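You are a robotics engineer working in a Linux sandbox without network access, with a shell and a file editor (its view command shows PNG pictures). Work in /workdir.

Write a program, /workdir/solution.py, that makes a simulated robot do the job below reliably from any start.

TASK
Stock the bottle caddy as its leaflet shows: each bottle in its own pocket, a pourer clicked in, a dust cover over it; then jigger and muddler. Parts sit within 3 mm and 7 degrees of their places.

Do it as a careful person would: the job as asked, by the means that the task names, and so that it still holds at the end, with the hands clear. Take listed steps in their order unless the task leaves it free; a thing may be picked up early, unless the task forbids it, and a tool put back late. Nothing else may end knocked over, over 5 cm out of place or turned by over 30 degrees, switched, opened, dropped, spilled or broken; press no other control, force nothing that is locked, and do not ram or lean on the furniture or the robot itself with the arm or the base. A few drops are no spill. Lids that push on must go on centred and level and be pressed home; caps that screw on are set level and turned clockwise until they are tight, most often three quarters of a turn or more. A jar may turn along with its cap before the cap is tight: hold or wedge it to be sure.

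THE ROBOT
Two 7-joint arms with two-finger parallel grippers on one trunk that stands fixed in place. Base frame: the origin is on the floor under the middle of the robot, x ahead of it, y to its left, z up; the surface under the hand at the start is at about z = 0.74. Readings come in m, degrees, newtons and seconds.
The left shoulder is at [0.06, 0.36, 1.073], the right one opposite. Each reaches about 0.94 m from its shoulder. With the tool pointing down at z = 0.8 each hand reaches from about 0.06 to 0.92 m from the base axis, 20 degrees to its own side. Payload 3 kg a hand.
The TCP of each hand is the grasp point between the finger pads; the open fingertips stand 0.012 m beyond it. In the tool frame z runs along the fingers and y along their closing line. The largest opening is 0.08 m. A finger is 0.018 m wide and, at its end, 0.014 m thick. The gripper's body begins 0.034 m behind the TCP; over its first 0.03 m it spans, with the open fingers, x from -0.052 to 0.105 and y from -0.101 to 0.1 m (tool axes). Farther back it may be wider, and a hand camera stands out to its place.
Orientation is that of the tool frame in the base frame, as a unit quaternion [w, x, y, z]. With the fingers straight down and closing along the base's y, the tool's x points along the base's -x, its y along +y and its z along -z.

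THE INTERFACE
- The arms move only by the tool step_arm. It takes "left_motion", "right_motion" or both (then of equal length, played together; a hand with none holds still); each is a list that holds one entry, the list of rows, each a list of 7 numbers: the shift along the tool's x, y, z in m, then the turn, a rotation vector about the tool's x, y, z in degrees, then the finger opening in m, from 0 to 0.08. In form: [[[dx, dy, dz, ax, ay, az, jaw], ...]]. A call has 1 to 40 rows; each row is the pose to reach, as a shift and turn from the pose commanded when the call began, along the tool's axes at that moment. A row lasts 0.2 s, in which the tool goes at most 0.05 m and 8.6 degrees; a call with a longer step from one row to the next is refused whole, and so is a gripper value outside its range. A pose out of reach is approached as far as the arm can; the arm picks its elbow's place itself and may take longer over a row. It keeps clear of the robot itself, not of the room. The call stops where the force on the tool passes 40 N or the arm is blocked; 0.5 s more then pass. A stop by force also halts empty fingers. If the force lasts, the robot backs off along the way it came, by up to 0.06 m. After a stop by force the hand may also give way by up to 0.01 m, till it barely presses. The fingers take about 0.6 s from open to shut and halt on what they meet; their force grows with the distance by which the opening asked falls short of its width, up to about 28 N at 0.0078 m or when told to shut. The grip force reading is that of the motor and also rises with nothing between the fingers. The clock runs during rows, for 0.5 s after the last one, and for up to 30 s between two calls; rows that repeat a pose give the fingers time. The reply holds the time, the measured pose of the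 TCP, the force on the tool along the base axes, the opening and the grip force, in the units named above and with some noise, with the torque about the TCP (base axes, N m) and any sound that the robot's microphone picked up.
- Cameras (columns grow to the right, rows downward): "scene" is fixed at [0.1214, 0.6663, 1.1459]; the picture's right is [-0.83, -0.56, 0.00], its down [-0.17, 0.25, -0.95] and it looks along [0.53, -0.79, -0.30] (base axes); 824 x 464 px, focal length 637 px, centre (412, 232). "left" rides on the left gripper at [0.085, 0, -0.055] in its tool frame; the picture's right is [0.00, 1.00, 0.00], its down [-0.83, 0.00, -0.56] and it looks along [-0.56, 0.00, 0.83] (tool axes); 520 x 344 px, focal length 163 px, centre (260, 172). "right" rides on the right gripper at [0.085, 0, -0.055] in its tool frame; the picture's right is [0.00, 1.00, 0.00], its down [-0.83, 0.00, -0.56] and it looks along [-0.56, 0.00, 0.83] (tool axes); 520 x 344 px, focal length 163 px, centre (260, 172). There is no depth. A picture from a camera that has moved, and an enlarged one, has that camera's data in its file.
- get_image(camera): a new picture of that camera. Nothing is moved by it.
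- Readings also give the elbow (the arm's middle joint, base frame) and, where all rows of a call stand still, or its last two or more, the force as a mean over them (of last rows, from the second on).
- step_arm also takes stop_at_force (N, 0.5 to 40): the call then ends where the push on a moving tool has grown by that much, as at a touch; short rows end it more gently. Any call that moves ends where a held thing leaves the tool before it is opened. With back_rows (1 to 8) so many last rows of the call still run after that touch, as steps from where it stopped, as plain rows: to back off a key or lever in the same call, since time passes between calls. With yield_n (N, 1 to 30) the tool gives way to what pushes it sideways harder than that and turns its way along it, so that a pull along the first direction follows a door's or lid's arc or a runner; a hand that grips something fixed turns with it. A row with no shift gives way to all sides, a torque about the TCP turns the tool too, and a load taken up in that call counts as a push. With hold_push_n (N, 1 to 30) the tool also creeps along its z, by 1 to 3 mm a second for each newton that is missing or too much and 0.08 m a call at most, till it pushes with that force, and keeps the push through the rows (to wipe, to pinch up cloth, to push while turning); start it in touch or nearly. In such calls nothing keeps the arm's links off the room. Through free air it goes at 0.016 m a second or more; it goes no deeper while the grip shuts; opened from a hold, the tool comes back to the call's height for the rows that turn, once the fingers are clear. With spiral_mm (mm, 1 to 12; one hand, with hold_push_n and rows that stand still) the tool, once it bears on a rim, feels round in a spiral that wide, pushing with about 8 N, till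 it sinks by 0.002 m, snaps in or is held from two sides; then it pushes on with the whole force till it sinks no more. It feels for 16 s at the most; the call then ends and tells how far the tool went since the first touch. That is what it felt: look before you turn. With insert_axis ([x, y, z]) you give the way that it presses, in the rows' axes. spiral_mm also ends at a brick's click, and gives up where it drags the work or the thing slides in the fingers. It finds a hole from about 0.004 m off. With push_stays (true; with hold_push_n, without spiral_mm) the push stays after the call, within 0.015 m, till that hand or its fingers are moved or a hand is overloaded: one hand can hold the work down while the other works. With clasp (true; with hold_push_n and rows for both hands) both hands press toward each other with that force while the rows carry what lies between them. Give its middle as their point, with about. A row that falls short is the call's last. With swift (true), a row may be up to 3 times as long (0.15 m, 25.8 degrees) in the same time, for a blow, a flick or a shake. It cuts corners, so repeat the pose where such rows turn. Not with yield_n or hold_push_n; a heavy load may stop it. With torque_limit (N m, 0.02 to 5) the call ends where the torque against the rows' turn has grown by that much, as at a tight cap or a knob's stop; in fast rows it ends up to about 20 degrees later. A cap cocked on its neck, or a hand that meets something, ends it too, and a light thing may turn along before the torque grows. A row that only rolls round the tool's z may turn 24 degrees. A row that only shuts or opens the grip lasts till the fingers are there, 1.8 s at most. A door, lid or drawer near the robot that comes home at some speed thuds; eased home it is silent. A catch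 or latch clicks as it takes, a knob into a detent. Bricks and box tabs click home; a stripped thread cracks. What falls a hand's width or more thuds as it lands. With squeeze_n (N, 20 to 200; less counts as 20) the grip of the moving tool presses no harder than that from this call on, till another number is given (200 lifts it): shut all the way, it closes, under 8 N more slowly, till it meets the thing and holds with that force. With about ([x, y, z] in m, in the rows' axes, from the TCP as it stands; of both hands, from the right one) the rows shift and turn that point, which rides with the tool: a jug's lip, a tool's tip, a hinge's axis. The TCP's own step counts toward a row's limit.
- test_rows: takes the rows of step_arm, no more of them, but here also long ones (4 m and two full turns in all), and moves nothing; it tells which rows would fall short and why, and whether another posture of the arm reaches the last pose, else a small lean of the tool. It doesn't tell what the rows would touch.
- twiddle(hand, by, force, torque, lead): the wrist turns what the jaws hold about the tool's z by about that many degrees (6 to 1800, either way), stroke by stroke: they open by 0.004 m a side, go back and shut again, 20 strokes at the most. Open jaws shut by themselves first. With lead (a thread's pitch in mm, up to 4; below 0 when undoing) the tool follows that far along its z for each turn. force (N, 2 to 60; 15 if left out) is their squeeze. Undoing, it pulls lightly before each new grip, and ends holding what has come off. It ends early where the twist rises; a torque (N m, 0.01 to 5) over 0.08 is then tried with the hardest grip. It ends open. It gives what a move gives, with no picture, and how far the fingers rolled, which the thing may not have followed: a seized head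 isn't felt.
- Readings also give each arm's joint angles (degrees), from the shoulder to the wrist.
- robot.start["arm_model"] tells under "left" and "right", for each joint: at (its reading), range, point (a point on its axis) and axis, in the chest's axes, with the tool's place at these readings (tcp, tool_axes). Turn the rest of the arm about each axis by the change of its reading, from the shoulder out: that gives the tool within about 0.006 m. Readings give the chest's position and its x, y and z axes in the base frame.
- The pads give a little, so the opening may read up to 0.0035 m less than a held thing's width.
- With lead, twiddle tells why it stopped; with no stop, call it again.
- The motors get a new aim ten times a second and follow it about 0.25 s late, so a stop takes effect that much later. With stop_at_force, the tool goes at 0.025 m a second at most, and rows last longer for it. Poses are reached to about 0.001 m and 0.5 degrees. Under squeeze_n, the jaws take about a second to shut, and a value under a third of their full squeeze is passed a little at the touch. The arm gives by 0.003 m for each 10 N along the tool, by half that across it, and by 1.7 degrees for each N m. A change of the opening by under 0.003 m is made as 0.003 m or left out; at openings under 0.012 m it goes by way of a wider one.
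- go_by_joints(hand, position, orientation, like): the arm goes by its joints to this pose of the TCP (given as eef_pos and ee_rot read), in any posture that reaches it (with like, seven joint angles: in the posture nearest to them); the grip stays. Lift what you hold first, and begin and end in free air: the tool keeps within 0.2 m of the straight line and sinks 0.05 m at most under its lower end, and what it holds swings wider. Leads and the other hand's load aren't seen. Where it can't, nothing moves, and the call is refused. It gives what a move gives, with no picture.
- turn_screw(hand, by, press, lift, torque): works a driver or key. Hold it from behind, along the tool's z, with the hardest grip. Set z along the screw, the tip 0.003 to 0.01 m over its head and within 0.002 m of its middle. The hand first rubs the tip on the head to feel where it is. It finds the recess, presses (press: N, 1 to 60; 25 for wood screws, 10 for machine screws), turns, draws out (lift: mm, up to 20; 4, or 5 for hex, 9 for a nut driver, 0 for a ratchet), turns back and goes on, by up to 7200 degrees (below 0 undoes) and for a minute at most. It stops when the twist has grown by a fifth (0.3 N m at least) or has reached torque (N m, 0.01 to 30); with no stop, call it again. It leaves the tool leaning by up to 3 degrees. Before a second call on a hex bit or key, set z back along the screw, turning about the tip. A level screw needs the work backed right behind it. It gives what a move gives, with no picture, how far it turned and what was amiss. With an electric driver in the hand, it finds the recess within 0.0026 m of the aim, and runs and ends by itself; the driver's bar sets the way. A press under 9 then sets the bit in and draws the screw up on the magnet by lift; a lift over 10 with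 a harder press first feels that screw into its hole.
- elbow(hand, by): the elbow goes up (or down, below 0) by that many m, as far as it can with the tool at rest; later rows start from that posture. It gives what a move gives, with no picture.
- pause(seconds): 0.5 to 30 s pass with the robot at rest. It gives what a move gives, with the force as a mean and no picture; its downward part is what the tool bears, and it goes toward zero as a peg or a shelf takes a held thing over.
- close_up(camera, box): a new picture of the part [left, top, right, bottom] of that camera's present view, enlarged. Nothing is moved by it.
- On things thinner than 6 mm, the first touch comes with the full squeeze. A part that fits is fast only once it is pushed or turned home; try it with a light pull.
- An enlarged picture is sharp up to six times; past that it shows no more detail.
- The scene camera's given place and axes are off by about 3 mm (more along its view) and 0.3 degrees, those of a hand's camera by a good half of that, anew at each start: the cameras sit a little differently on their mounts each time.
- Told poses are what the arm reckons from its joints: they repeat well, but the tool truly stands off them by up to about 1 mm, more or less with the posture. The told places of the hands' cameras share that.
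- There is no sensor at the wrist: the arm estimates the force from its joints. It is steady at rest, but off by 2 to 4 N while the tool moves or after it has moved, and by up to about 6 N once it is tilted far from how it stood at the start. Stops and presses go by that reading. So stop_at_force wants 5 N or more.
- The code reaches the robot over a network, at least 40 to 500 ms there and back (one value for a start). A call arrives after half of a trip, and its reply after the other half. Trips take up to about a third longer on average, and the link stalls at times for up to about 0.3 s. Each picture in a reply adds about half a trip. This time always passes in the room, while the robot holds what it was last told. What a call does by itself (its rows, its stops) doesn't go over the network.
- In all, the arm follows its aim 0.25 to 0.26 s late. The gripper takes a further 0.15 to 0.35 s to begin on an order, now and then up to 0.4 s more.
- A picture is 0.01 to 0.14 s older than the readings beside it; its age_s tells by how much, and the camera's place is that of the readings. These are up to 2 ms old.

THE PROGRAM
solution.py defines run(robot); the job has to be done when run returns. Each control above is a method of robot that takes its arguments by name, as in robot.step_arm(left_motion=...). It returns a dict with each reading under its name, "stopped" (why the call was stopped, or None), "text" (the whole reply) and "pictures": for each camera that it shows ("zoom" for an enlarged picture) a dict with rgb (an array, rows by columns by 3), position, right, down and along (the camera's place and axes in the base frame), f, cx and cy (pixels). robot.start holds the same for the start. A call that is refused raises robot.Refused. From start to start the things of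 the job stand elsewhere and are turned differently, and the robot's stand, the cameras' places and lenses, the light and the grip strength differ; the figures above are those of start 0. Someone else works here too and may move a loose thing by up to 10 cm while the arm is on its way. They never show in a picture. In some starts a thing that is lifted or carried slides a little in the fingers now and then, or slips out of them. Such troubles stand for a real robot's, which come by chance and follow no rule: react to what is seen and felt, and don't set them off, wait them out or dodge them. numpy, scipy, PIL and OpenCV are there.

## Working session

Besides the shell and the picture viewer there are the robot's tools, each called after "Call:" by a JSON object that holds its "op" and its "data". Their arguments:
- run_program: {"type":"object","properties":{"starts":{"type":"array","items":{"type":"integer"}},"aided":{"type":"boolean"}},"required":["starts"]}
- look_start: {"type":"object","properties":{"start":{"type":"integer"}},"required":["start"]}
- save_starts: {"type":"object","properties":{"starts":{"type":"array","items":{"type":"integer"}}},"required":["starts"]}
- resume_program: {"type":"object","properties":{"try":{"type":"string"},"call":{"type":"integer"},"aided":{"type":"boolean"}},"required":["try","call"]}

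Start 0 reads:
clock: 0.0
left_eef_pos: [0.4087, 0.038, 1.0673]
left_ee_rot: [-0.001, -0.001, 1.0, 0.001]
left_force: [0.0, 0.0, 0.0]
left_moment: [0.0, 0.0, 0.0]
left_gripper_width: 0.08
left_grip_force: 0.0
left_joint angles: [35.0, -12.1, 7.4, 132.7, 1.8, 59.5, 41.4]
left_elbow: [0.065, 0.3441, 1.399]
right_eef_pos: [0.5171, -0.4509, 0.9903]
right_ee_rot: [0.001, -0.001, 1.0, -0.001]
right_force: [0.0, 0.0, 0.0]
right_moment: [0.0, 0.0, 0.0]
right_gripper_width: 0.08
right_grip_force: 0.1
right_joint angles: [-12.0, -7.6, 0.7, 140.4, 0.1, 47.1, -11.4]
right_elbow: [0.0988, -0.3671, 1.397]
chest position: [0.0001, 0.0001, 1.0732]
chest axes: [[1.0, 0.0004, 0.0], [-0.0004, 1.0, 0.0], [0.0, 0.0, 1.0]]
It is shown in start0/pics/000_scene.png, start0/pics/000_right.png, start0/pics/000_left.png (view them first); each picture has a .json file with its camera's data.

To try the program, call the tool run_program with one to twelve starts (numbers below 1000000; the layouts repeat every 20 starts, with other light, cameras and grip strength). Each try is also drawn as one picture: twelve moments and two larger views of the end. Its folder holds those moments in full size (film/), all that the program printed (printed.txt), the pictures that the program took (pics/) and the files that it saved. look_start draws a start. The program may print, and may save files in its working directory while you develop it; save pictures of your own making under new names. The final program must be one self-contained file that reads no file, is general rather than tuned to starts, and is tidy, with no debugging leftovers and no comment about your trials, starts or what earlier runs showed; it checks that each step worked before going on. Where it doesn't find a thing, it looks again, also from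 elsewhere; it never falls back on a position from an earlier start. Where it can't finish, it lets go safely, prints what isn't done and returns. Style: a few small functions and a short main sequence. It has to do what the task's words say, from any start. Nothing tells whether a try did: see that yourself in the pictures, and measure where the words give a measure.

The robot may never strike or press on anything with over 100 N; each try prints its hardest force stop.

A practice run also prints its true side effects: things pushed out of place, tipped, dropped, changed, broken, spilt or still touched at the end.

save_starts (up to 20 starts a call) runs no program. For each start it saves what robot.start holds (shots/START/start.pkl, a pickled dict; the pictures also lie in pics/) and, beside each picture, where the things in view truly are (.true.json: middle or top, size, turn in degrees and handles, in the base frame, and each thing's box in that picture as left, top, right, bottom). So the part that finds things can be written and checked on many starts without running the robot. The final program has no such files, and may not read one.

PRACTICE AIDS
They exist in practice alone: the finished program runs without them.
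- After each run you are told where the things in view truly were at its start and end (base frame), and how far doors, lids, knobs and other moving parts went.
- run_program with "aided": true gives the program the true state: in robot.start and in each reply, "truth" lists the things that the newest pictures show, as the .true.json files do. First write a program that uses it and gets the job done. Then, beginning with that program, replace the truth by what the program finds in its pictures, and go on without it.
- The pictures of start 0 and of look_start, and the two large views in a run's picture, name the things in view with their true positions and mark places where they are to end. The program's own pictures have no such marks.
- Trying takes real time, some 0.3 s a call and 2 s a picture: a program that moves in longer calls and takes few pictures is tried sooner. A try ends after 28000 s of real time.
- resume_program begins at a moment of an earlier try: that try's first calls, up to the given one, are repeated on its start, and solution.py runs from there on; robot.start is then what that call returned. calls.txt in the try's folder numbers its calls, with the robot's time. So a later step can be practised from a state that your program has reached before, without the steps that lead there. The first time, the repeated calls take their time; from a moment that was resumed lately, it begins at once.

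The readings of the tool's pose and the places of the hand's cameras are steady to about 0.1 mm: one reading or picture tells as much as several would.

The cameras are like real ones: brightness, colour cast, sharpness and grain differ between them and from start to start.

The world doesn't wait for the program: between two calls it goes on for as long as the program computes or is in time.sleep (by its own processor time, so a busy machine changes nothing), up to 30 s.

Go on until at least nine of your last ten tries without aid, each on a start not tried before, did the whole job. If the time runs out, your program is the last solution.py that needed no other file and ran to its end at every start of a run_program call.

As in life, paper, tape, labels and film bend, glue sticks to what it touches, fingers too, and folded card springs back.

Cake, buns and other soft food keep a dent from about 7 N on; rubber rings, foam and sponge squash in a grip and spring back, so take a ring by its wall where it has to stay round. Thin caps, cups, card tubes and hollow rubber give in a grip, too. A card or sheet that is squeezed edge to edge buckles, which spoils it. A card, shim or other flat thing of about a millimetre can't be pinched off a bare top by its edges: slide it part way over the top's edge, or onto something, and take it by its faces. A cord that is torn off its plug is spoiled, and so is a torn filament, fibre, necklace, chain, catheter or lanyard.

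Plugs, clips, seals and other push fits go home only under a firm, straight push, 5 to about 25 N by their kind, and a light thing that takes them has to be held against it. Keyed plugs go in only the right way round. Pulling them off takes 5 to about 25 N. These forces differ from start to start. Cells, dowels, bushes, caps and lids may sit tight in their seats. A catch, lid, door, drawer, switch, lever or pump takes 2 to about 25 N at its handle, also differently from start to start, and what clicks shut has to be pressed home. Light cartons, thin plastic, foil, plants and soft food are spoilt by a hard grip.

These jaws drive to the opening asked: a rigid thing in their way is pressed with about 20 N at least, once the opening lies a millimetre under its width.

```bash
cd /workdir; ls -laR . | head -50; cat start0/pics/*.json
```

```text
.:
total 16
drwxr-xr-x  4 agent agent 4096 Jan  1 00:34 .
drwxr-xr-x 22 root  root  4096 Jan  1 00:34 ..
drwxr-xr-x  2 agent agent 4096 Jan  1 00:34 pics
drwxr-xr-x  3 agent agent 4096 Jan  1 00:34 start0

./pics:
total 8
drwxr-xr-x 2 agent agent 4096 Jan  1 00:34 .
drwxr-xr-x 4 agent agent 4096 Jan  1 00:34 ..

./start0:
total 12
drwxr-xr-x 3 agent agent 4096 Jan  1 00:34 .
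drwxr-xr-x 4 agent agent 4096 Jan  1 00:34 ..
drwxr-xr-x 2 agent agent 4096 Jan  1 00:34 pics

./start0/pics:
total 1032
drwxr-xr-x 2 agent agent   4096 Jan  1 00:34 .
drwxr-xr-x 3 agent agent   4096 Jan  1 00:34 ..
-rw-r--r-- 1 agent agent    194 Jan  1  1970 000_left.json
-rw-r--r-- 1 agent agent 273582 Jan  1  1970 000_left.png
-rw-r--r-- 1 agent agent    195 Jan  1  1970 000_right.json
-rw-r--r-- 1 agent agent 237784 Jan  1  1970 000_right.png
-rw-r--r-- 1 agent agent    197 Jan  1  1970 000_scene.json
-rw-r--r-- 1 agent agent 519742 Jan  1  1970 000_scene.png
{"position": [0.3237, 0.0375, 1.1223], "right": [0.0005, 1.0, 0.0029], "down": [0.8265, -0.002, 0.5628], "along": [0.5628, 0.0022, -0.8265], "f": 163.3, "cx": 260.0, "cy": 172.0, "age_s": 0.026}{"position": [0.4311, -0.4519, 1.0451], "right": [0.0006, 1.0, 0.0009], "down": [0.8248, -0.001, 0.5656], "along": [0.5656, 0.0005, -0.8248], "f": 163.3, "cx": 260.0, "cy": 172.0, "age_s": 0.032}{"position": [0.1214, 0.6663, 1.1459], "right": [-0.8285, -0.56, 0.0], "down": [-0.1673, 0.2475, -0.9543], "along": [0.5344, -0.7906, -0.2988], "f": 637.4, "cx": 412.0, "cy": 232.0, "age_s": 0.064}
```

View /workdir/start0/pics/000_scene.png

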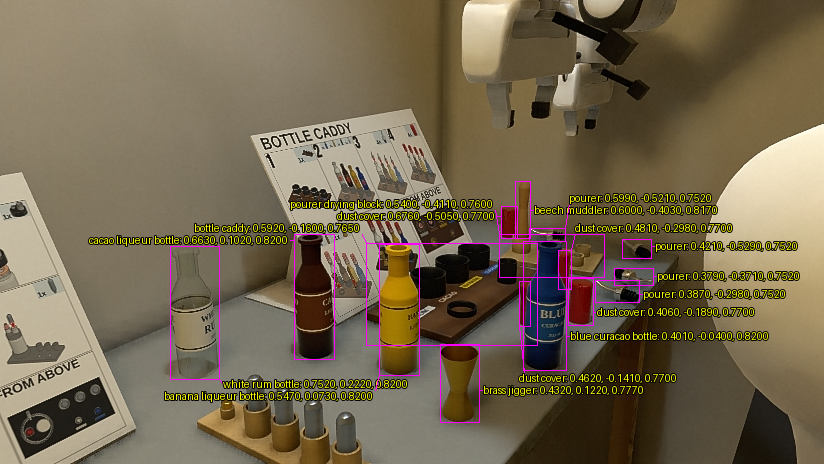

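View /workdir/start0/pics/000_right.png

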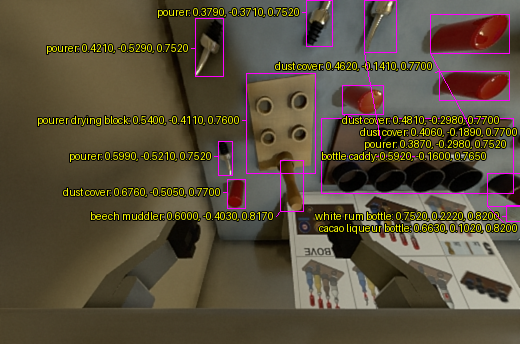

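View /workdir/start0/pics/000_left.png

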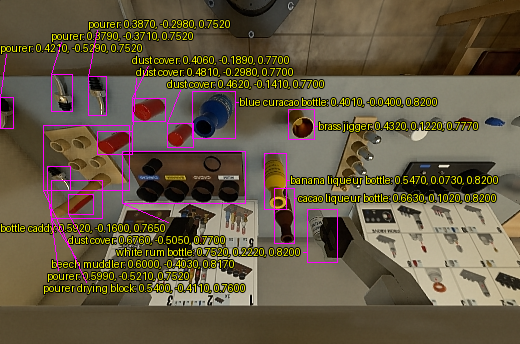

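Call:
{"op": "save_starts", "data": {"starts": [0,1,2,3,4,5,6,7,8,9,10,11,12,13,14,15,16,17,18,19]}}

```text
shots/0: start.pkl, pics/000_scene.true.json, pics/000_right.true.json, pics/000_left.true.json
shots/1: start.pkl, pics/000_scene.true.json, pics/000_right.true.json, pics/000_left.true.json
shots/2: start.pkl, pics/000_scene.true.json, pics/000_right.true.json, pics/000_left.true.json
shots/3: start.pkl, pics/000_scene.true.json, pics/000_right.true.json, pics/000_left.true.json
shots/4: start.pkl, pics/000_scene.true.json, pics/000_right.true.json, pics/000_left.true.json
shots/5: start.pkl, pics/000_scene.true.json, pics/000_right.true.json, pics/000_left.true.json
shots/6: start.pkl, pics/000_scene.true.json, pics/000_right.true.json, pics/000_left.true.json
shots/7: start.pkl, pics/000_scene.true.json, pics/000_right.true.json, pics/000_left.true.json
shots/8: start.pkl, pics/000_scene.true.json, pics/000_right.true.json, pics/000_left.true.json
shots/9: start.pkl, pics/000_scene.true.json, pics/000_right.true.json, pics/000_left.true.json
shots/10: start.pkl, pics/000_scene.true.json, pics/000_right.true.json, pics/000_left.true.json
shots/11: start.pkl, pics/000_scene.true.json, pics/000_right.true.json, pics/000_left.true.json
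shots/12: start.pkl, pics/000_scene.true.json, pics/000_right.true.json, pics/000_left.true.json
shots/13: start.pkl, pics/000_scene.true.json, pics/000_right.true.json, pics/000_left.true.json
shots/14: start.pkl, pics/000_scene.true.json, pics/000_right.true.json, pics/000_left.true.json
shots/15: start.pkl, pics/000_scene.true.json, pics/000_right.true.json, pics/000_left.true.json
shots/16: start.pkl, pics/000_scene.true.json, pics/000_right.true.json, pics/000_left.true.json
shots/17: start.pkl, pics/000_scene.true.json, pics/000_right.true.json, pics/000_left.true.json
shots/18: start.pkl, pics/000_scene.true.json, pics/000_right.true.json, pics/000_left.true.json
shots/19: start.pkl, pics/000_scene.true.json, pics/000_right.true.json, pics/000_left.true.json
```

```bash
cd /workdir; nproc; free -g; python3 -c "import cv2, scipy, numpy; print(cv2.__version__, scipy.__version__, numpy.__version__)"; python3 --version; pip list 2>/dev/null | head -80
```

```text
2
               total        used        free      shared  buff/cache   available
Mem:               3           0           3           0           0           3
Swap:              0           0           0
4.12.0 1.16.1 2.3.5
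Python 3.13.15
```

```bash
cd /workdir; ls -R shots/0; cat shots/0/pics/000_left.true.json; python3 -c "
import pickle
d=pickle.load(open('shots/0/start.pkl','rb'))
for k,v in d.items():
    if k=='pictures':
        for c,p in v.items():
            print(c,{a:(b if a!='rgb' else b.shape) for a,b in p.items()})
    else: print(k,repr(v))
"
```

```text
shots/0:
pics
start.pkl

shots/0/pics:
000_left.json
000_left.png
000_left.true.json
000_right.json
000_right.png
000_right.true.json
000_scene.json
000_scene.png
000_scene.true.json
{"time_s": 0.0, "things": [{"name": "bottle caddy", "centre": [0.592, -0.16, 0.765], "size": [0.304, 0.148, 0.051], "yaw": -90.0, "tilt": 0, "foot_top_z": [0.74, 0.791], "box": [122, 151, 245, 203]}, {"name": "white rum bottle", "centre": [0.752, 0.222, 0.82], "size": [0.048, 0.048, 0.16], "yaw": 124.0, "tilt": 0, "foot_top_z": [0.74, 0.9], "box": [307, 209, 337, 262]}, {"name": "dust cover", "centre": [0.462, -0.141, 0.77], "size": [0.032, 0.032, 0.06], "yaw": -12.0, "tilt": 0, "foot_top_z": [0.74, 0.8], "box": [167, 123, 193, 147]}, {"name": "cacao liqueur bottle", "centre": [0.663, 0.102, 0.82], "size": [0.048, 0.048, 0.16], "yaw": -60.0, "tilt": 0, "foot_top_z": [0.74, 0.9], "box": [274, 188, 294, 243]}, {"name": "dust cover", "centre": [0.481, -0.298, 0.77], "size": [0.032, 0.032, 0.06], "yaw": -10.0, "tilt": 0, "foot_top_z": [0.74, 0.8], "box": [97, 131, 132, 154]}, {"name": "banana liqueur bottle", "centre": [0.547, 0.073, 0.82], "size": [0.048, 0.048, 0.16], "yaw": 111.0, "tilt": 0, "foot_top_z": [0.74, 0.9], "box": [264, 153, 286, 209]}, {"name": "dust cover", "centre": [0.676, -0.505, 0.77], "size": [0.032, 0.032, 0.06], "yaw": -34.0, "tilt": 0, "foot_top_z": [0.74, 0.8], "box": [68, 194, 93, 214]}, {"name": "blue curacao bottle",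 "centre": [0.401, -0.04, 0.82], "size": [0.048, 0.048, 0.16], "yaw": 56.0, "tilt": 0, "foot_top_z": [0.74, 0.9], "box": [192, 91, 235, 138]}, {"name": "dust cover", "centre": [0.406, -0.189, 0.77], "size": [0.032, 0.032, 0.06], "yaw": 71.0, "tilt": 0, "foot_top_z": [0.74, 0.8], "box": [132, 98, 165, 121]}, {"name": "brass jigger", "centre": [0.432, 0.122, 0.777], "size": [0.042, 0.04, 0.075], "yaw": -76.0, "tilt": 0, "foot_top_z": [0.74, 0.815], "box": [288, 109, 314, 139]}, {"name": "beech muddler", "centre": [0.6, -0.403, 0.817], "size": [0.024, 0.024, 0.135], "yaw": -82.0, "tilt": 0, "foot_top_z": [0.75, 0.885], "box": [51, 180, 102, 218]}, {"name": "pourer", "centre": [0.421, -0.529, 0.752], "size": [0.025, 0.025, 0.074], "yaw": 146.0, "tilt": 90, "foot_top_z": [0.74, 0.765], "box": [0, 97, 13, 128]}, {"name": "pourer", "centre": [0.379, -0.371, 0.752], "size": [0.025, 0.025, 0.074], "yaw": -21.0, "tilt": 90, "foot_top_z": [0.74, 0.765], "box": [51, 74, 72, 111]}, {"name": "pourer", "centre": [0.387, -0.298, 0.752], "size": [0.025, 0.025, 0.074], "yaw": 168.0, "tilt": 90, "foot_top_z": [0.74, 0.765], "box": [88, 76, 106, 115]}, {"name": "pourer", "centre": [0.599, -0.521, 0.752], "size": [0.025, 0.025, 0.074], "yaw": -171.0, "tilt": 90, "foot_top_z": [0.74, 0.765], "box": [47, 166, 70, 190]}, {"name": "pourer drying block", "centre": [0.54, -0.411, 0.76], "size": [0.11, 0.17, 0.04], "yaw": -82.0, "tilt": 0, "foot_top_z": [0.74, 0.78], "box": [43, 125, 129, 190]}]}stopped None
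text 'clock: 0.0\nleft_eef_pos: [0.4087, 0.038, 1.0673]\nleft_ee_rot: [-0.001, -0.001, 1.0, 0.001]\nleft_force: [0.0, 0.0, 0.0]\nleft_moment: [0.0, 0.0, 0.0]\nleft_gripper_width: 0.08\nleft_grip_force: 0.0\nleft_joint angles: [35.0, -12.1, 7.4, 132.7, 1.8, 59.5, 41.4]\nleft_elbow: [0.065, 0.3441, 1.399]\nright_eef_pos: [0.5171, -0.4509, 0.9903]\nright_ee_rot: [0.001, -0.001, 1.0, -0.001]\nright_force: [0.0, 0.0, 0.0]\nright_moment: [0.0, 0.0, 0.0]\nright_gripper_width: 0.08\nright_grip_force: 0.1\nright_joint angles: [-12.0, -7.6, 0.7, 140.4, 0.1, 47.1, -11.4]\nright_elbow: [0.0988, -0.3671, 1.397]\nchest position: [0.0001, 0.0001, 1.0732]\nchest axes: [[1.0, 0.0004, 0.0], [-0.0004, 1.0, 0.0], [0.0, 0.0, 1.0]]'
clock 0.0
left_eef_pos [0.4087, 0.038, 1.0673]
left_ee_rot [-0.001, -0.001, 1.0, 0.001]
left_force [0.0, 0.0, 0.0]
left_moment [0.0, 0.0, 0.0]
left_gripper_width 0.08
left_grip_force 0.0
left_joint angles [35.0, -12.1, 7.4, 132.7, 1.8, 59.5, 41.4]
left_elbow [0.065, 0.3441, 1.399]
right_eef_pos [0.5171, -0.4509, 0.9903]
right_ee_rot [0.001, -0.001, 1.0, -0.001]
right_force [0.0, 0.0, 0.0]
right_moment [0.0, 0.0, 0.0]
right_gripper_width 0.08
right_grip_force 0.1
right_joint angles [-12.0, -7.6, 0.7, 140.4, 0.1, 47.1, -11.4]
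right_elbow [0.0988, -0.3671, 1.397]
chest position [0.0001, 0.0001, 1.0732]
chest axes [[1.0, 0.0004, 0.0], [-0.0004, 1.0, 0.0], [0.0, 0.0, 1.0]]
scene {'position': array([0.1214, 0.6663, 1.1459]), 'right': array([-0.8285, -0.56  ,  0.    ]), 'down': array([-0.1673,  0.2475, -0.9543]), 'along': array([ 0.5344, -0.7906, -0.2988]), 'f': 637.4, 'cx': 412.0, 'cy': 232.0, 'age_s': 0.064, 'rgb': (464, 824, 3)}
right {'position': array([ 0.4311, -0.4519,  1.0451]), 'right': array([6.e-04, 1.e+00, 9.e-04]), 'down': array([ 0.8248, -0.001 ,  0.5656]), 'along': array([ 5.656e-01,  5.000e-04, -8.248e-01]), 'f': 163.3, 'cx': 260.0, 'cy': 172.0, 'age_s': 0.032, 'rgb': (344, 520, 3)}
left {'position': array([0.3237, 0.0375, 1.1223]), 'right': array([5.0e-04, 1.0e+00, 2.9e-03]), 'down': array([ 0.8265, -0.002 ,  0.5628]), 'along': array([ 0.5628,  0.0022, -0.8265]), 'f': 163.3, 'cx': 260.0, 'cy': 172.0, 'age_s': 0.026, 'rgb': (344, 520, 3)}
arm_model {'left': {'at': [35.03, -12.13, 7.39, 132.69, 1.81, 59.46, 41.39], 'range': [[-164.0, 164.0], [-99.0, 99.0], [-164.0, 164.0], [6.0, 174.0], [-164.0, 164.0], [-33.0, 179.0], [-209.0, 119.0]], 'point': [[0.06, 0.36, 0.0], [0.06, 0.36, 0.0], [0.0056, 0.3981, 0.3089], [0.065, 0.3435, 0.3261], [0.3429, 0.0956, 0.2013], [0.3429, 0.0956, 0.2013], [0.4088, 0.0376, 0.0942]], 'axis': [[0.0, 0.0, -1.0], [0.574, 0.8188, 0.0], [0.1721, -0.1207, -0.9777], [0.6723, 0.7398, 0.027], [-0.6459, 0.5683, 0.5097], [0.6605, 0.7508, -0.0001], [0.0015, -0.0011, 1.0]], 'slides': [False, False, False, False, False, False, False], 'tcp': [0.4087, 0.0377, -0.0058], 'tool_axes': [[-1.0, -0.0009, 0.0015], [-0.0009, 1.0, 0.0011], [-0.0015, 0.0011, -1.0]]}, 'right': {'at': [-12.02, -7.65, 0.75, 140.4, 0.07, 47.15, -11.38], 'range': [[-164.0, 164.0], [-99.0, 99.0], [-164.0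, 164.0], [6.0, 174.0], [-164.0, 164.0], [-33.0, 179.0], [-209.0, 119.0]], 'point': [[0.06, -0.36, 0.0], [0.06, -0.36, 0.0], [0.0189, -0.3512, 0.3132], [0.0991, -0.3672, 0.3242], [0.4304, -0.4337, 0.1241], [0.4304, -0.4337, 0.1241], [0.5169, -0.4511, 0.0172]], 'axis': [[0.0, 0.0, 1.0], [0.2083, 0.9781, 0.0], [-0.1302, 0.0277, 0.9911], [0.1956, 0.9807, -0.0017], [0.7199, -0.1448, -0.6788], [0.1965, 0.9805, -0.0008], [0.0015, -0.0011, -1.0]], 'slides': [False, False, False, False, False, False, False], 'tcp': [0.517, -0.4512, -0.0828], 'tool_axes': [[-1.0, -0.0008, -0.0015], [-0.0008, 1.0, -0.0011], [0.0015, -0.0011, -1.0]]}}
```

```bash
cd /workdir; mkdir -p v; python3 -c "
from PIL import Image
im=Image.open('shots/0/pics/000_scene.png'); im.resize((1648,928),Image.LANCZOS).save('v/a.png')
ims=[Image.open(f'shots/{i}/pics/000_scene.png') for i in range(1,9)]
W=Image.new('RGB',(1648,464*4))
for i,m in enumerate(ims): W.paste(m,((i%2)*824,(i//2)*464))
W.save('v/b.png')
"
python3 - <<'E'
import json
for s in range(20):
    th={}
    for c in ['scene','left','right']:
        for t in json.load(open(f'/workdir/shots/{s}/pics/000_{c}.true.json'))['things']:
            th[(t['name'],tuple(t['centre']))]=t
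    print('---',s)
    if s<4:
      for k in sorted(th):
        t=th[k]; print('  ',t['name'],t['centre'],t['size'],t['yaw'],t['tilt'],t['foot_top_z'], {a:b for a,b in t.items() if a not in ('name','centre','size','yaw','tilt','foot_top_z','box')})
    else:
      from collections import Counter
      print(dict(Counter(k[0] for k in sorted(th))))
E
```

```text
--- 0
   banana liqueur bottle [0.547, 0.073, 0.82] [0.048, 0.048, 0.16] 111.0 0 [0.74, 0.9] {}
   beech muddler [0.6, -0.403, 0.817] [0.024, 0.024, 0.135] -82.0 0 [0.75, 0.885] {}
   blue curacao bottle [0.401, -0.04, 0.82] [0.048, 0.048, 0.16] 56.0 0 [0.74, 0.9] {}
   bottle caddy [0.592, -0.16, 0.765] [0.304, 0.148, 0.051] -90.0 0 [0.74, 0.791] {}
   brass jigger [0.432, 0.122, 0.777] [0.042, 0.04, 0.075] -76.0 0 [0.74, 0.815] {}
   cacao liqueur bottle [0.663, 0.102, 0.82] [0.048, 0.048, 0.16] -60.0 0 [0.74, 0.9] {}
   dust cover [0.406, -0.189, 0.77] [0.032, 0.032, 0.06] 71.0 0 [0.74, 0.8] {}
   dust cover [0.462, -0.141, 0.77] [0.032, 0.032, 0.06] -12.0 0 [0.74, 0.8] {}
   dust cover [0.481, -0.298, 0.77] [0.032, 0.032, 0.06] -10.0 0 [0.74, 0.8] {}
   dust cover [0.676, -0.505, 0.77] [0.032, 0.032, 0.06] -34.0 0 [0.74, 0.8] {}
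   pourer [0.379, -0.371, 0.752] [0.025, 0.025, 0.074] -21.0 90 [0.74, 0.765] {}
   pourer [0.387, -0.298, 0.752] [0.025, 0.025, 0.074] 168.0 90 [0.74, 0.765] {}
   pourer [0.421, -0.529, 0.752] [0.025, 0.025, 0.074] 146.0 90 [0.74, 0.765] {}
   pourer [0.599, -0.521, 0.752] [0.025, 0.025, 0.074] -171.0 90 [0.74, 0.765] {}
   pourer drying block [0.54, -0.411, 0.76] [0.11, 0.17, 0.04] -82.0 0 [0.74, 0.78] {}
   white rum bottle [0.752, 0.222, 0.82] [0.048, 0.048, 0.16] 124.0 0 [0.74, 0.9] {}
--- 1
   banana liqueur bottle [0.595, 0.128, 0.82] [0.048, 0.048, 0.16] -84.0 0 [0.74, 0.9] {}
   beech muddler [0.851, -0.435, 0.817] [0.024, 0.024, 0.135] -88.0 0 [0.75, 0.885] {}
   blue curacao bottle [0.62, 0.054, 0.82] [0.048, 0.048, 0.16] 180.0 0 [0.74, 0.9] {}
   bottle caddy [0.792, -0.16, 0.765] [0.304, 0.148, 0.051] -90.0 0 [0.74, 0.791] {}
   brass jigger [0.611, -0.326, 0.777] [0.042, 0.04, 0.075] 26.0 0 [0.74, 0.815] {}
   cacao liqueur bottle [0.724, 0.059, 0.82] [0.048, 0.048, 0.16] -50.0 0 [0.74, 0.9] {}
   cream charger [0.7, 0.28, 0.782] [0.018, 0.018, 0.065] -90.0 0 [0.75, 0.815] {}
   dust cover [0.598, -0.16, 0.77] [0.032, 0.032, 0.06] -88.0 0 [0.74, 0.8] {}
   dust cover [0.627, -0.413, 0.77] [0.032, 0.032, 0.06] 4.0 0 [0.74, 0.8] {}
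   dust cover [0.662, -0.06, 0.77] [0.032, 0.032, 0.06] 165.0 0 [0.74, 0.8] {}
   dust cover [0.677, -0.147, 0.77] [0.032, 0.032, 0.06] 56.0 0 [0.74, 0.8] {}
   pourer [0.664, -0.501, 0.752] [0.025, 0.025, 0.074] -56.0 90 [0.74, 0.765] {}
   pourer [0.684, -0.289, 0.752] [0.025, 0.025, 0.074] -109.0 90 [0.74, 0.765] {}
   pourer [0.872, -0.529, 0.752] [0.025, 0.025, 0.074] 85.0 90 [0.74, 0.765] {}
   pourer [0.942, -0.412, 0.752] [0.025, 0.025, 0.074] -158.0 90 [0.74, 0.765] {}
   white rum bottle [0.925, 0.165, 0.82] [0.048, 0.048, 0.16] -104.0 0 [0.74, 0.9] {}
--- 2
   banana liqueur bottle [0.47, 0.085, 0.82] [0.048, 0.048, 0.16] 82.0 0 [0.74, 0.9] {}
   beech muddler [0.695, -0.365, 0.817] [0.024, 0.024, 0.135] -90.0 0 [0.75, 0.885] {}
   blue curacao bottle [0.698, 0.125, 0.82] [0.048, 0.048, 0.16] 106.0 0 [0.74, 0.9] {}
   bottle caddy [0.648, -0.097, 0.765] [0.304, 0.148, 0.051] -87.0 0 [0.74, 0.791] {}
   brass jigger [0.495, 0.212, 0.777] [0.042, 0.04, 0.075] -135.0 0 [0.74, 0.815] {}
   cacao liqueur bottle [0.505, 0.01, 0.82] [0.048, 0.048, 0.16] -61.0 0 [0.74, 0.9] {}
   dust cover [0.459, -0.181, 0.77] [0.032, 0.032, 0.06] -27.0 0 [0.74, 0.8] {}
   dust cover [0.503, -0.258, 0.77] [0.032, 0.032, 0.06] -74.0 0 [0.74, 0.8] {}
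   dust cover [0.514, -0.084, 0.77] [0.032, 0.032, 0.06] -98.0 0 [0.74, 0.8] {}
   dust cover [0.82, -0.348, 0.77] [0.032, 0.032, 0.06] 116.0 0 [0.74, 0.8] {}
   pourer [0.421, -0.436, 0.752] [0.025, 0.025, 0.074] -12.0 90 [0.74, 0.765] {}
   pourer [0.429, -0.381, 0.752] [0.025, 0.025, 0.074] -64.0 90 [0.74, 0.765] {}
   pourer [0.541, -0.328, 0.753] [0.025, 0.025, 0.074] -154.0 86 [0.736, 0.77] {}
   pourer [0.637, -0.467, 0.752] [0.025, 0.025, 0.074] 98.0 90 [0.74, 0.765] {}
   pourer drying block [0.635, -0.365, 0.76] [0.11, 0.17, 0.04] -90.0 0 [0.74, 0.78] {}
   white rum bottle [0.624, 0.192, 0.82] [0.048, 0.048, 0.16] 2.0 0 [0.74, 0.9] {}
--- 3
   banana liqueur bottle [0.667, 0.17, 0.82] [0.048, 0.048, 0.16] -61.0 0 [0.74, 0.9] {}
   beech muddler [0.63, -0.376, 0.817] [0.024, 0.024, 0.135] -81.0 0 [0.75, 0.885] {}
   blue curacao bottle [0.513, -0.077, 0.82] [0.048, 0.048, 0.16] 135.0 0 [0.74, 0.9] {}
   bottle caddy [0.655, -0.107, 0.765] [0.304, 0.148, 0.051] -91.0 0 [0.74, 0.791] {}
   brass jigger [0.517, 0.196, 0.777] [0.042, 0.04, 0.075] 156.0 0 [0.74, 0.815] {}
   cacao liqueur bottle [0.554, 0.102, 0.82] [0.048, 0.048, 0.16] -93.0 0 [0.74, 0.9] {}
   cream charger [0.55, 0.33, 0.782] [0.018, 0.018, 0.065] -90.0 0 [0.75, 0.815] {}
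   dust cover [0.42, -0.206, 0.77] [0.032, 0.032, 0.06] -102.0 0 [0.74, 0.8] {}
   dust cover [0.434, -0.339, 0.77] [0.032, 0.032, 0.06] 152.0 0 [0.74, 0.8] {}
   dust cover [0.476, -0.202, 0.77] [0.032, 0.032, 0.06] -38.0 0 [0.74, 0.8] {}
   dust cover [0.759, -0.418, 0.77] [0.032, 0.032, 0.06] 80.0 0 [0.74, 0.8] {}
   pourer [0.423, -0.266, 0.752] [0.025, 0.025, 0.074] 36.0 90 [0.74, 0.765] {}
   pourer [0.531, -0.231, 0.752] [0.025, 0.025, 0.074] 108.0 90 [0.74, 0.765] {}
   pourer [0.532, -0.484, 0.752] [0.025, 0.025, 0.074] -177.0 90 [0.74, 0.765] {}
   pourer [0.63, -0.436, 0.762] [0.025, 0.025, 0.074] 113.0 90 [0.75, 0.775] {}
   white rum bottle [0.434, 0.075, 0.82] [0.048, 0.048, 0.16] -137.0 0 [0.74, 0.9] {}
--- 4
{'banana liqueur bottle': 1, 'beech muddler': 1, 'blue curacao bottle': 1, 'bottle caddy': 1, 'brass jigger': 1, 'cacao liqueur bottle': 1, 'dust cover': 4, 'pourer': 4, 'pourer drying block': 1, 'white rum bottle': 1}
--- 5
{'banana liqueur bottle': 1, 'beech muddler': 1, 'blue curacao bottle': 1, 'bottle caddy': 1, 'brass jigger': 1, 'cacao liqueur bottle': 1, 'dust cover': 4, 'pourer': 4, 'pourer drying block': 1, 'white rum bottle': 1}
--- 6
{'banana liqueur bottle': 1, 'beech muddler': 1, 'blue curacao bottle': 1, 'bottle caddy': 1, 'brass jigger': 1, 'cacao liqueur bottle': 1, 'cream charger': 1, 'dust cover': 4, 'pourer': 4, 'white rum bottle': 1}
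--- 7
{'banana liqueur bottle': 1, 'beech muddler': 1, 'blue curacao bottle': 1, 'bottle caddy': 1, 'brass jigger': 1, 'cacao liqueur bottle': 1, 'dust cover': 4, 'pourer': 4, 'red nozzle': 1, 'white rum bottle': 1}
--- 8
{'banana liqueur bottle': 1, 'beech muddler': 1, 'blue curacao bottle': 1, 'bottle caddy': 1, 'brass jigger': 1, 'cacao liqueur bottle': 1, 'cream charger': 1, 'dust cover': 4, 'pourer': 4, 'white rum bottle': 1}
--- 9
{'banana liqueur bottle': 1, 'beech muddler': 1, 'blue curacao bottle': 1, 'bottle caddy': 1, 'brass jigger': 1, 'cacao liqueur bottle': 1, 'dust cover': 4, 'pourer': 4, 'pourer drying block': 1, 'white rum bottle': 1}
--- 10
{'banana liqueur bottle': 1, 'beech muddler': 1, 'blue curacao bottle': 1, 'bottle caddy': 1, 'brass jigger': 1, 'cacao liqueur bottle': 1, 'cream charger': 1, 'dust cover': 4, 'pourer': 4, 'white rum bottle': 1}
--- 11
{'banana liqueur bottle': 1, 'beech muddler': 1, 'blue curacao bottle': 1, 'bottle caddy': 1, 'brass jigger': 1, 'cacao liqueur bottle': 1, 'dust cover': 4, 'pourer': 4, 'pourer drying block': 1, 'white rum bottle': 1}
--- 12
{'banana liqueur bottle': 1, 'beech muddler': 1, 'blue curacao bottle': 1, 'bottle caddy': 1, 'brass jigger': 1, 'cacao liqueur bottle': 1, 'cream charger': 1, 'dust cover': 4, 'pourer': 4, 'white rum bottle': 1}
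--- 13
{'banana liqueur bottle': 1, 'beech muddler': 1, 'blue curacao bottle': 1, 'bottle caddy': 1, 'brass jigger': 1, 'cacao liqueur bottle': 1, 'dust cover': 4, 'pourer': 4, 'pourer drying block': 1, 'white rum bottle': 1}
--- 14
{'banana liqueur bottle': 1, 'beech muddler': 1, 'blue curacao bottle': 1, 'bottle caddy': 1, 'brass jigger': 1, 'cacao liqueur bottle': 1, 'dust cover': 4, 'pourer': 4, 'pourer drying block': 1, 'white rum bottle': 1}
--- 15
{'banana liqueur bottle': 1, 'beech muddler': 1, 'blue curacao bottle': 1, 'bottle caddy': 1, 'brass jigger': 1, 'cacao liqueur bottle': 1, 'dust cover': 4, 'pourer': 4, 'pourer drying block': 1, 'white rum bottle': 1}
--- 16
{'banana liqueur bottle': 1, 'beech muddler': 1, 'blue curacao bottle': 1, 'bottle caddy': 1, 'brass jigger': 1, 'cacao liqueur bottle': 1, 'cream charger': 1, 'dust cover': 4, 'pourer': 4, 'white rum bottle': 1}
--- 17
{'banana liqueur bottle': 1, 'beech muddler': 1, 'blue curacao bottle': 1, 'bottle caddy': 1, 'brass jigger': 1, 'cacao liqueur bottle': 1, 'dust cover': 4, 'pourer': 4, 'pourer drying block': 1, 'white rum bottle': 1}
--- 18
{'banana liqueur bottle': 1, 'beech muddler': 1, 'blue curacao bottle': 1, 'bottle caddy': 1, 'brass jigger': 1, 'cacao liqueur bottle': 1, 'cream charger': 1, 'dust cover': 4, 'pourer': 4, 'white rum bottle': 1}
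--- 19
{'banana liqueur bottle': 1, 'beech muddler': 1, 'blue curacao bottle': 1, 'bottle caddy': 1, 'brass jigger': 1, 'cacao liqueur bottle': 1, 'dust cover': 4, 'pourer': 4, 'pourer drying block': 1, 'white rum bottle': 1}
```

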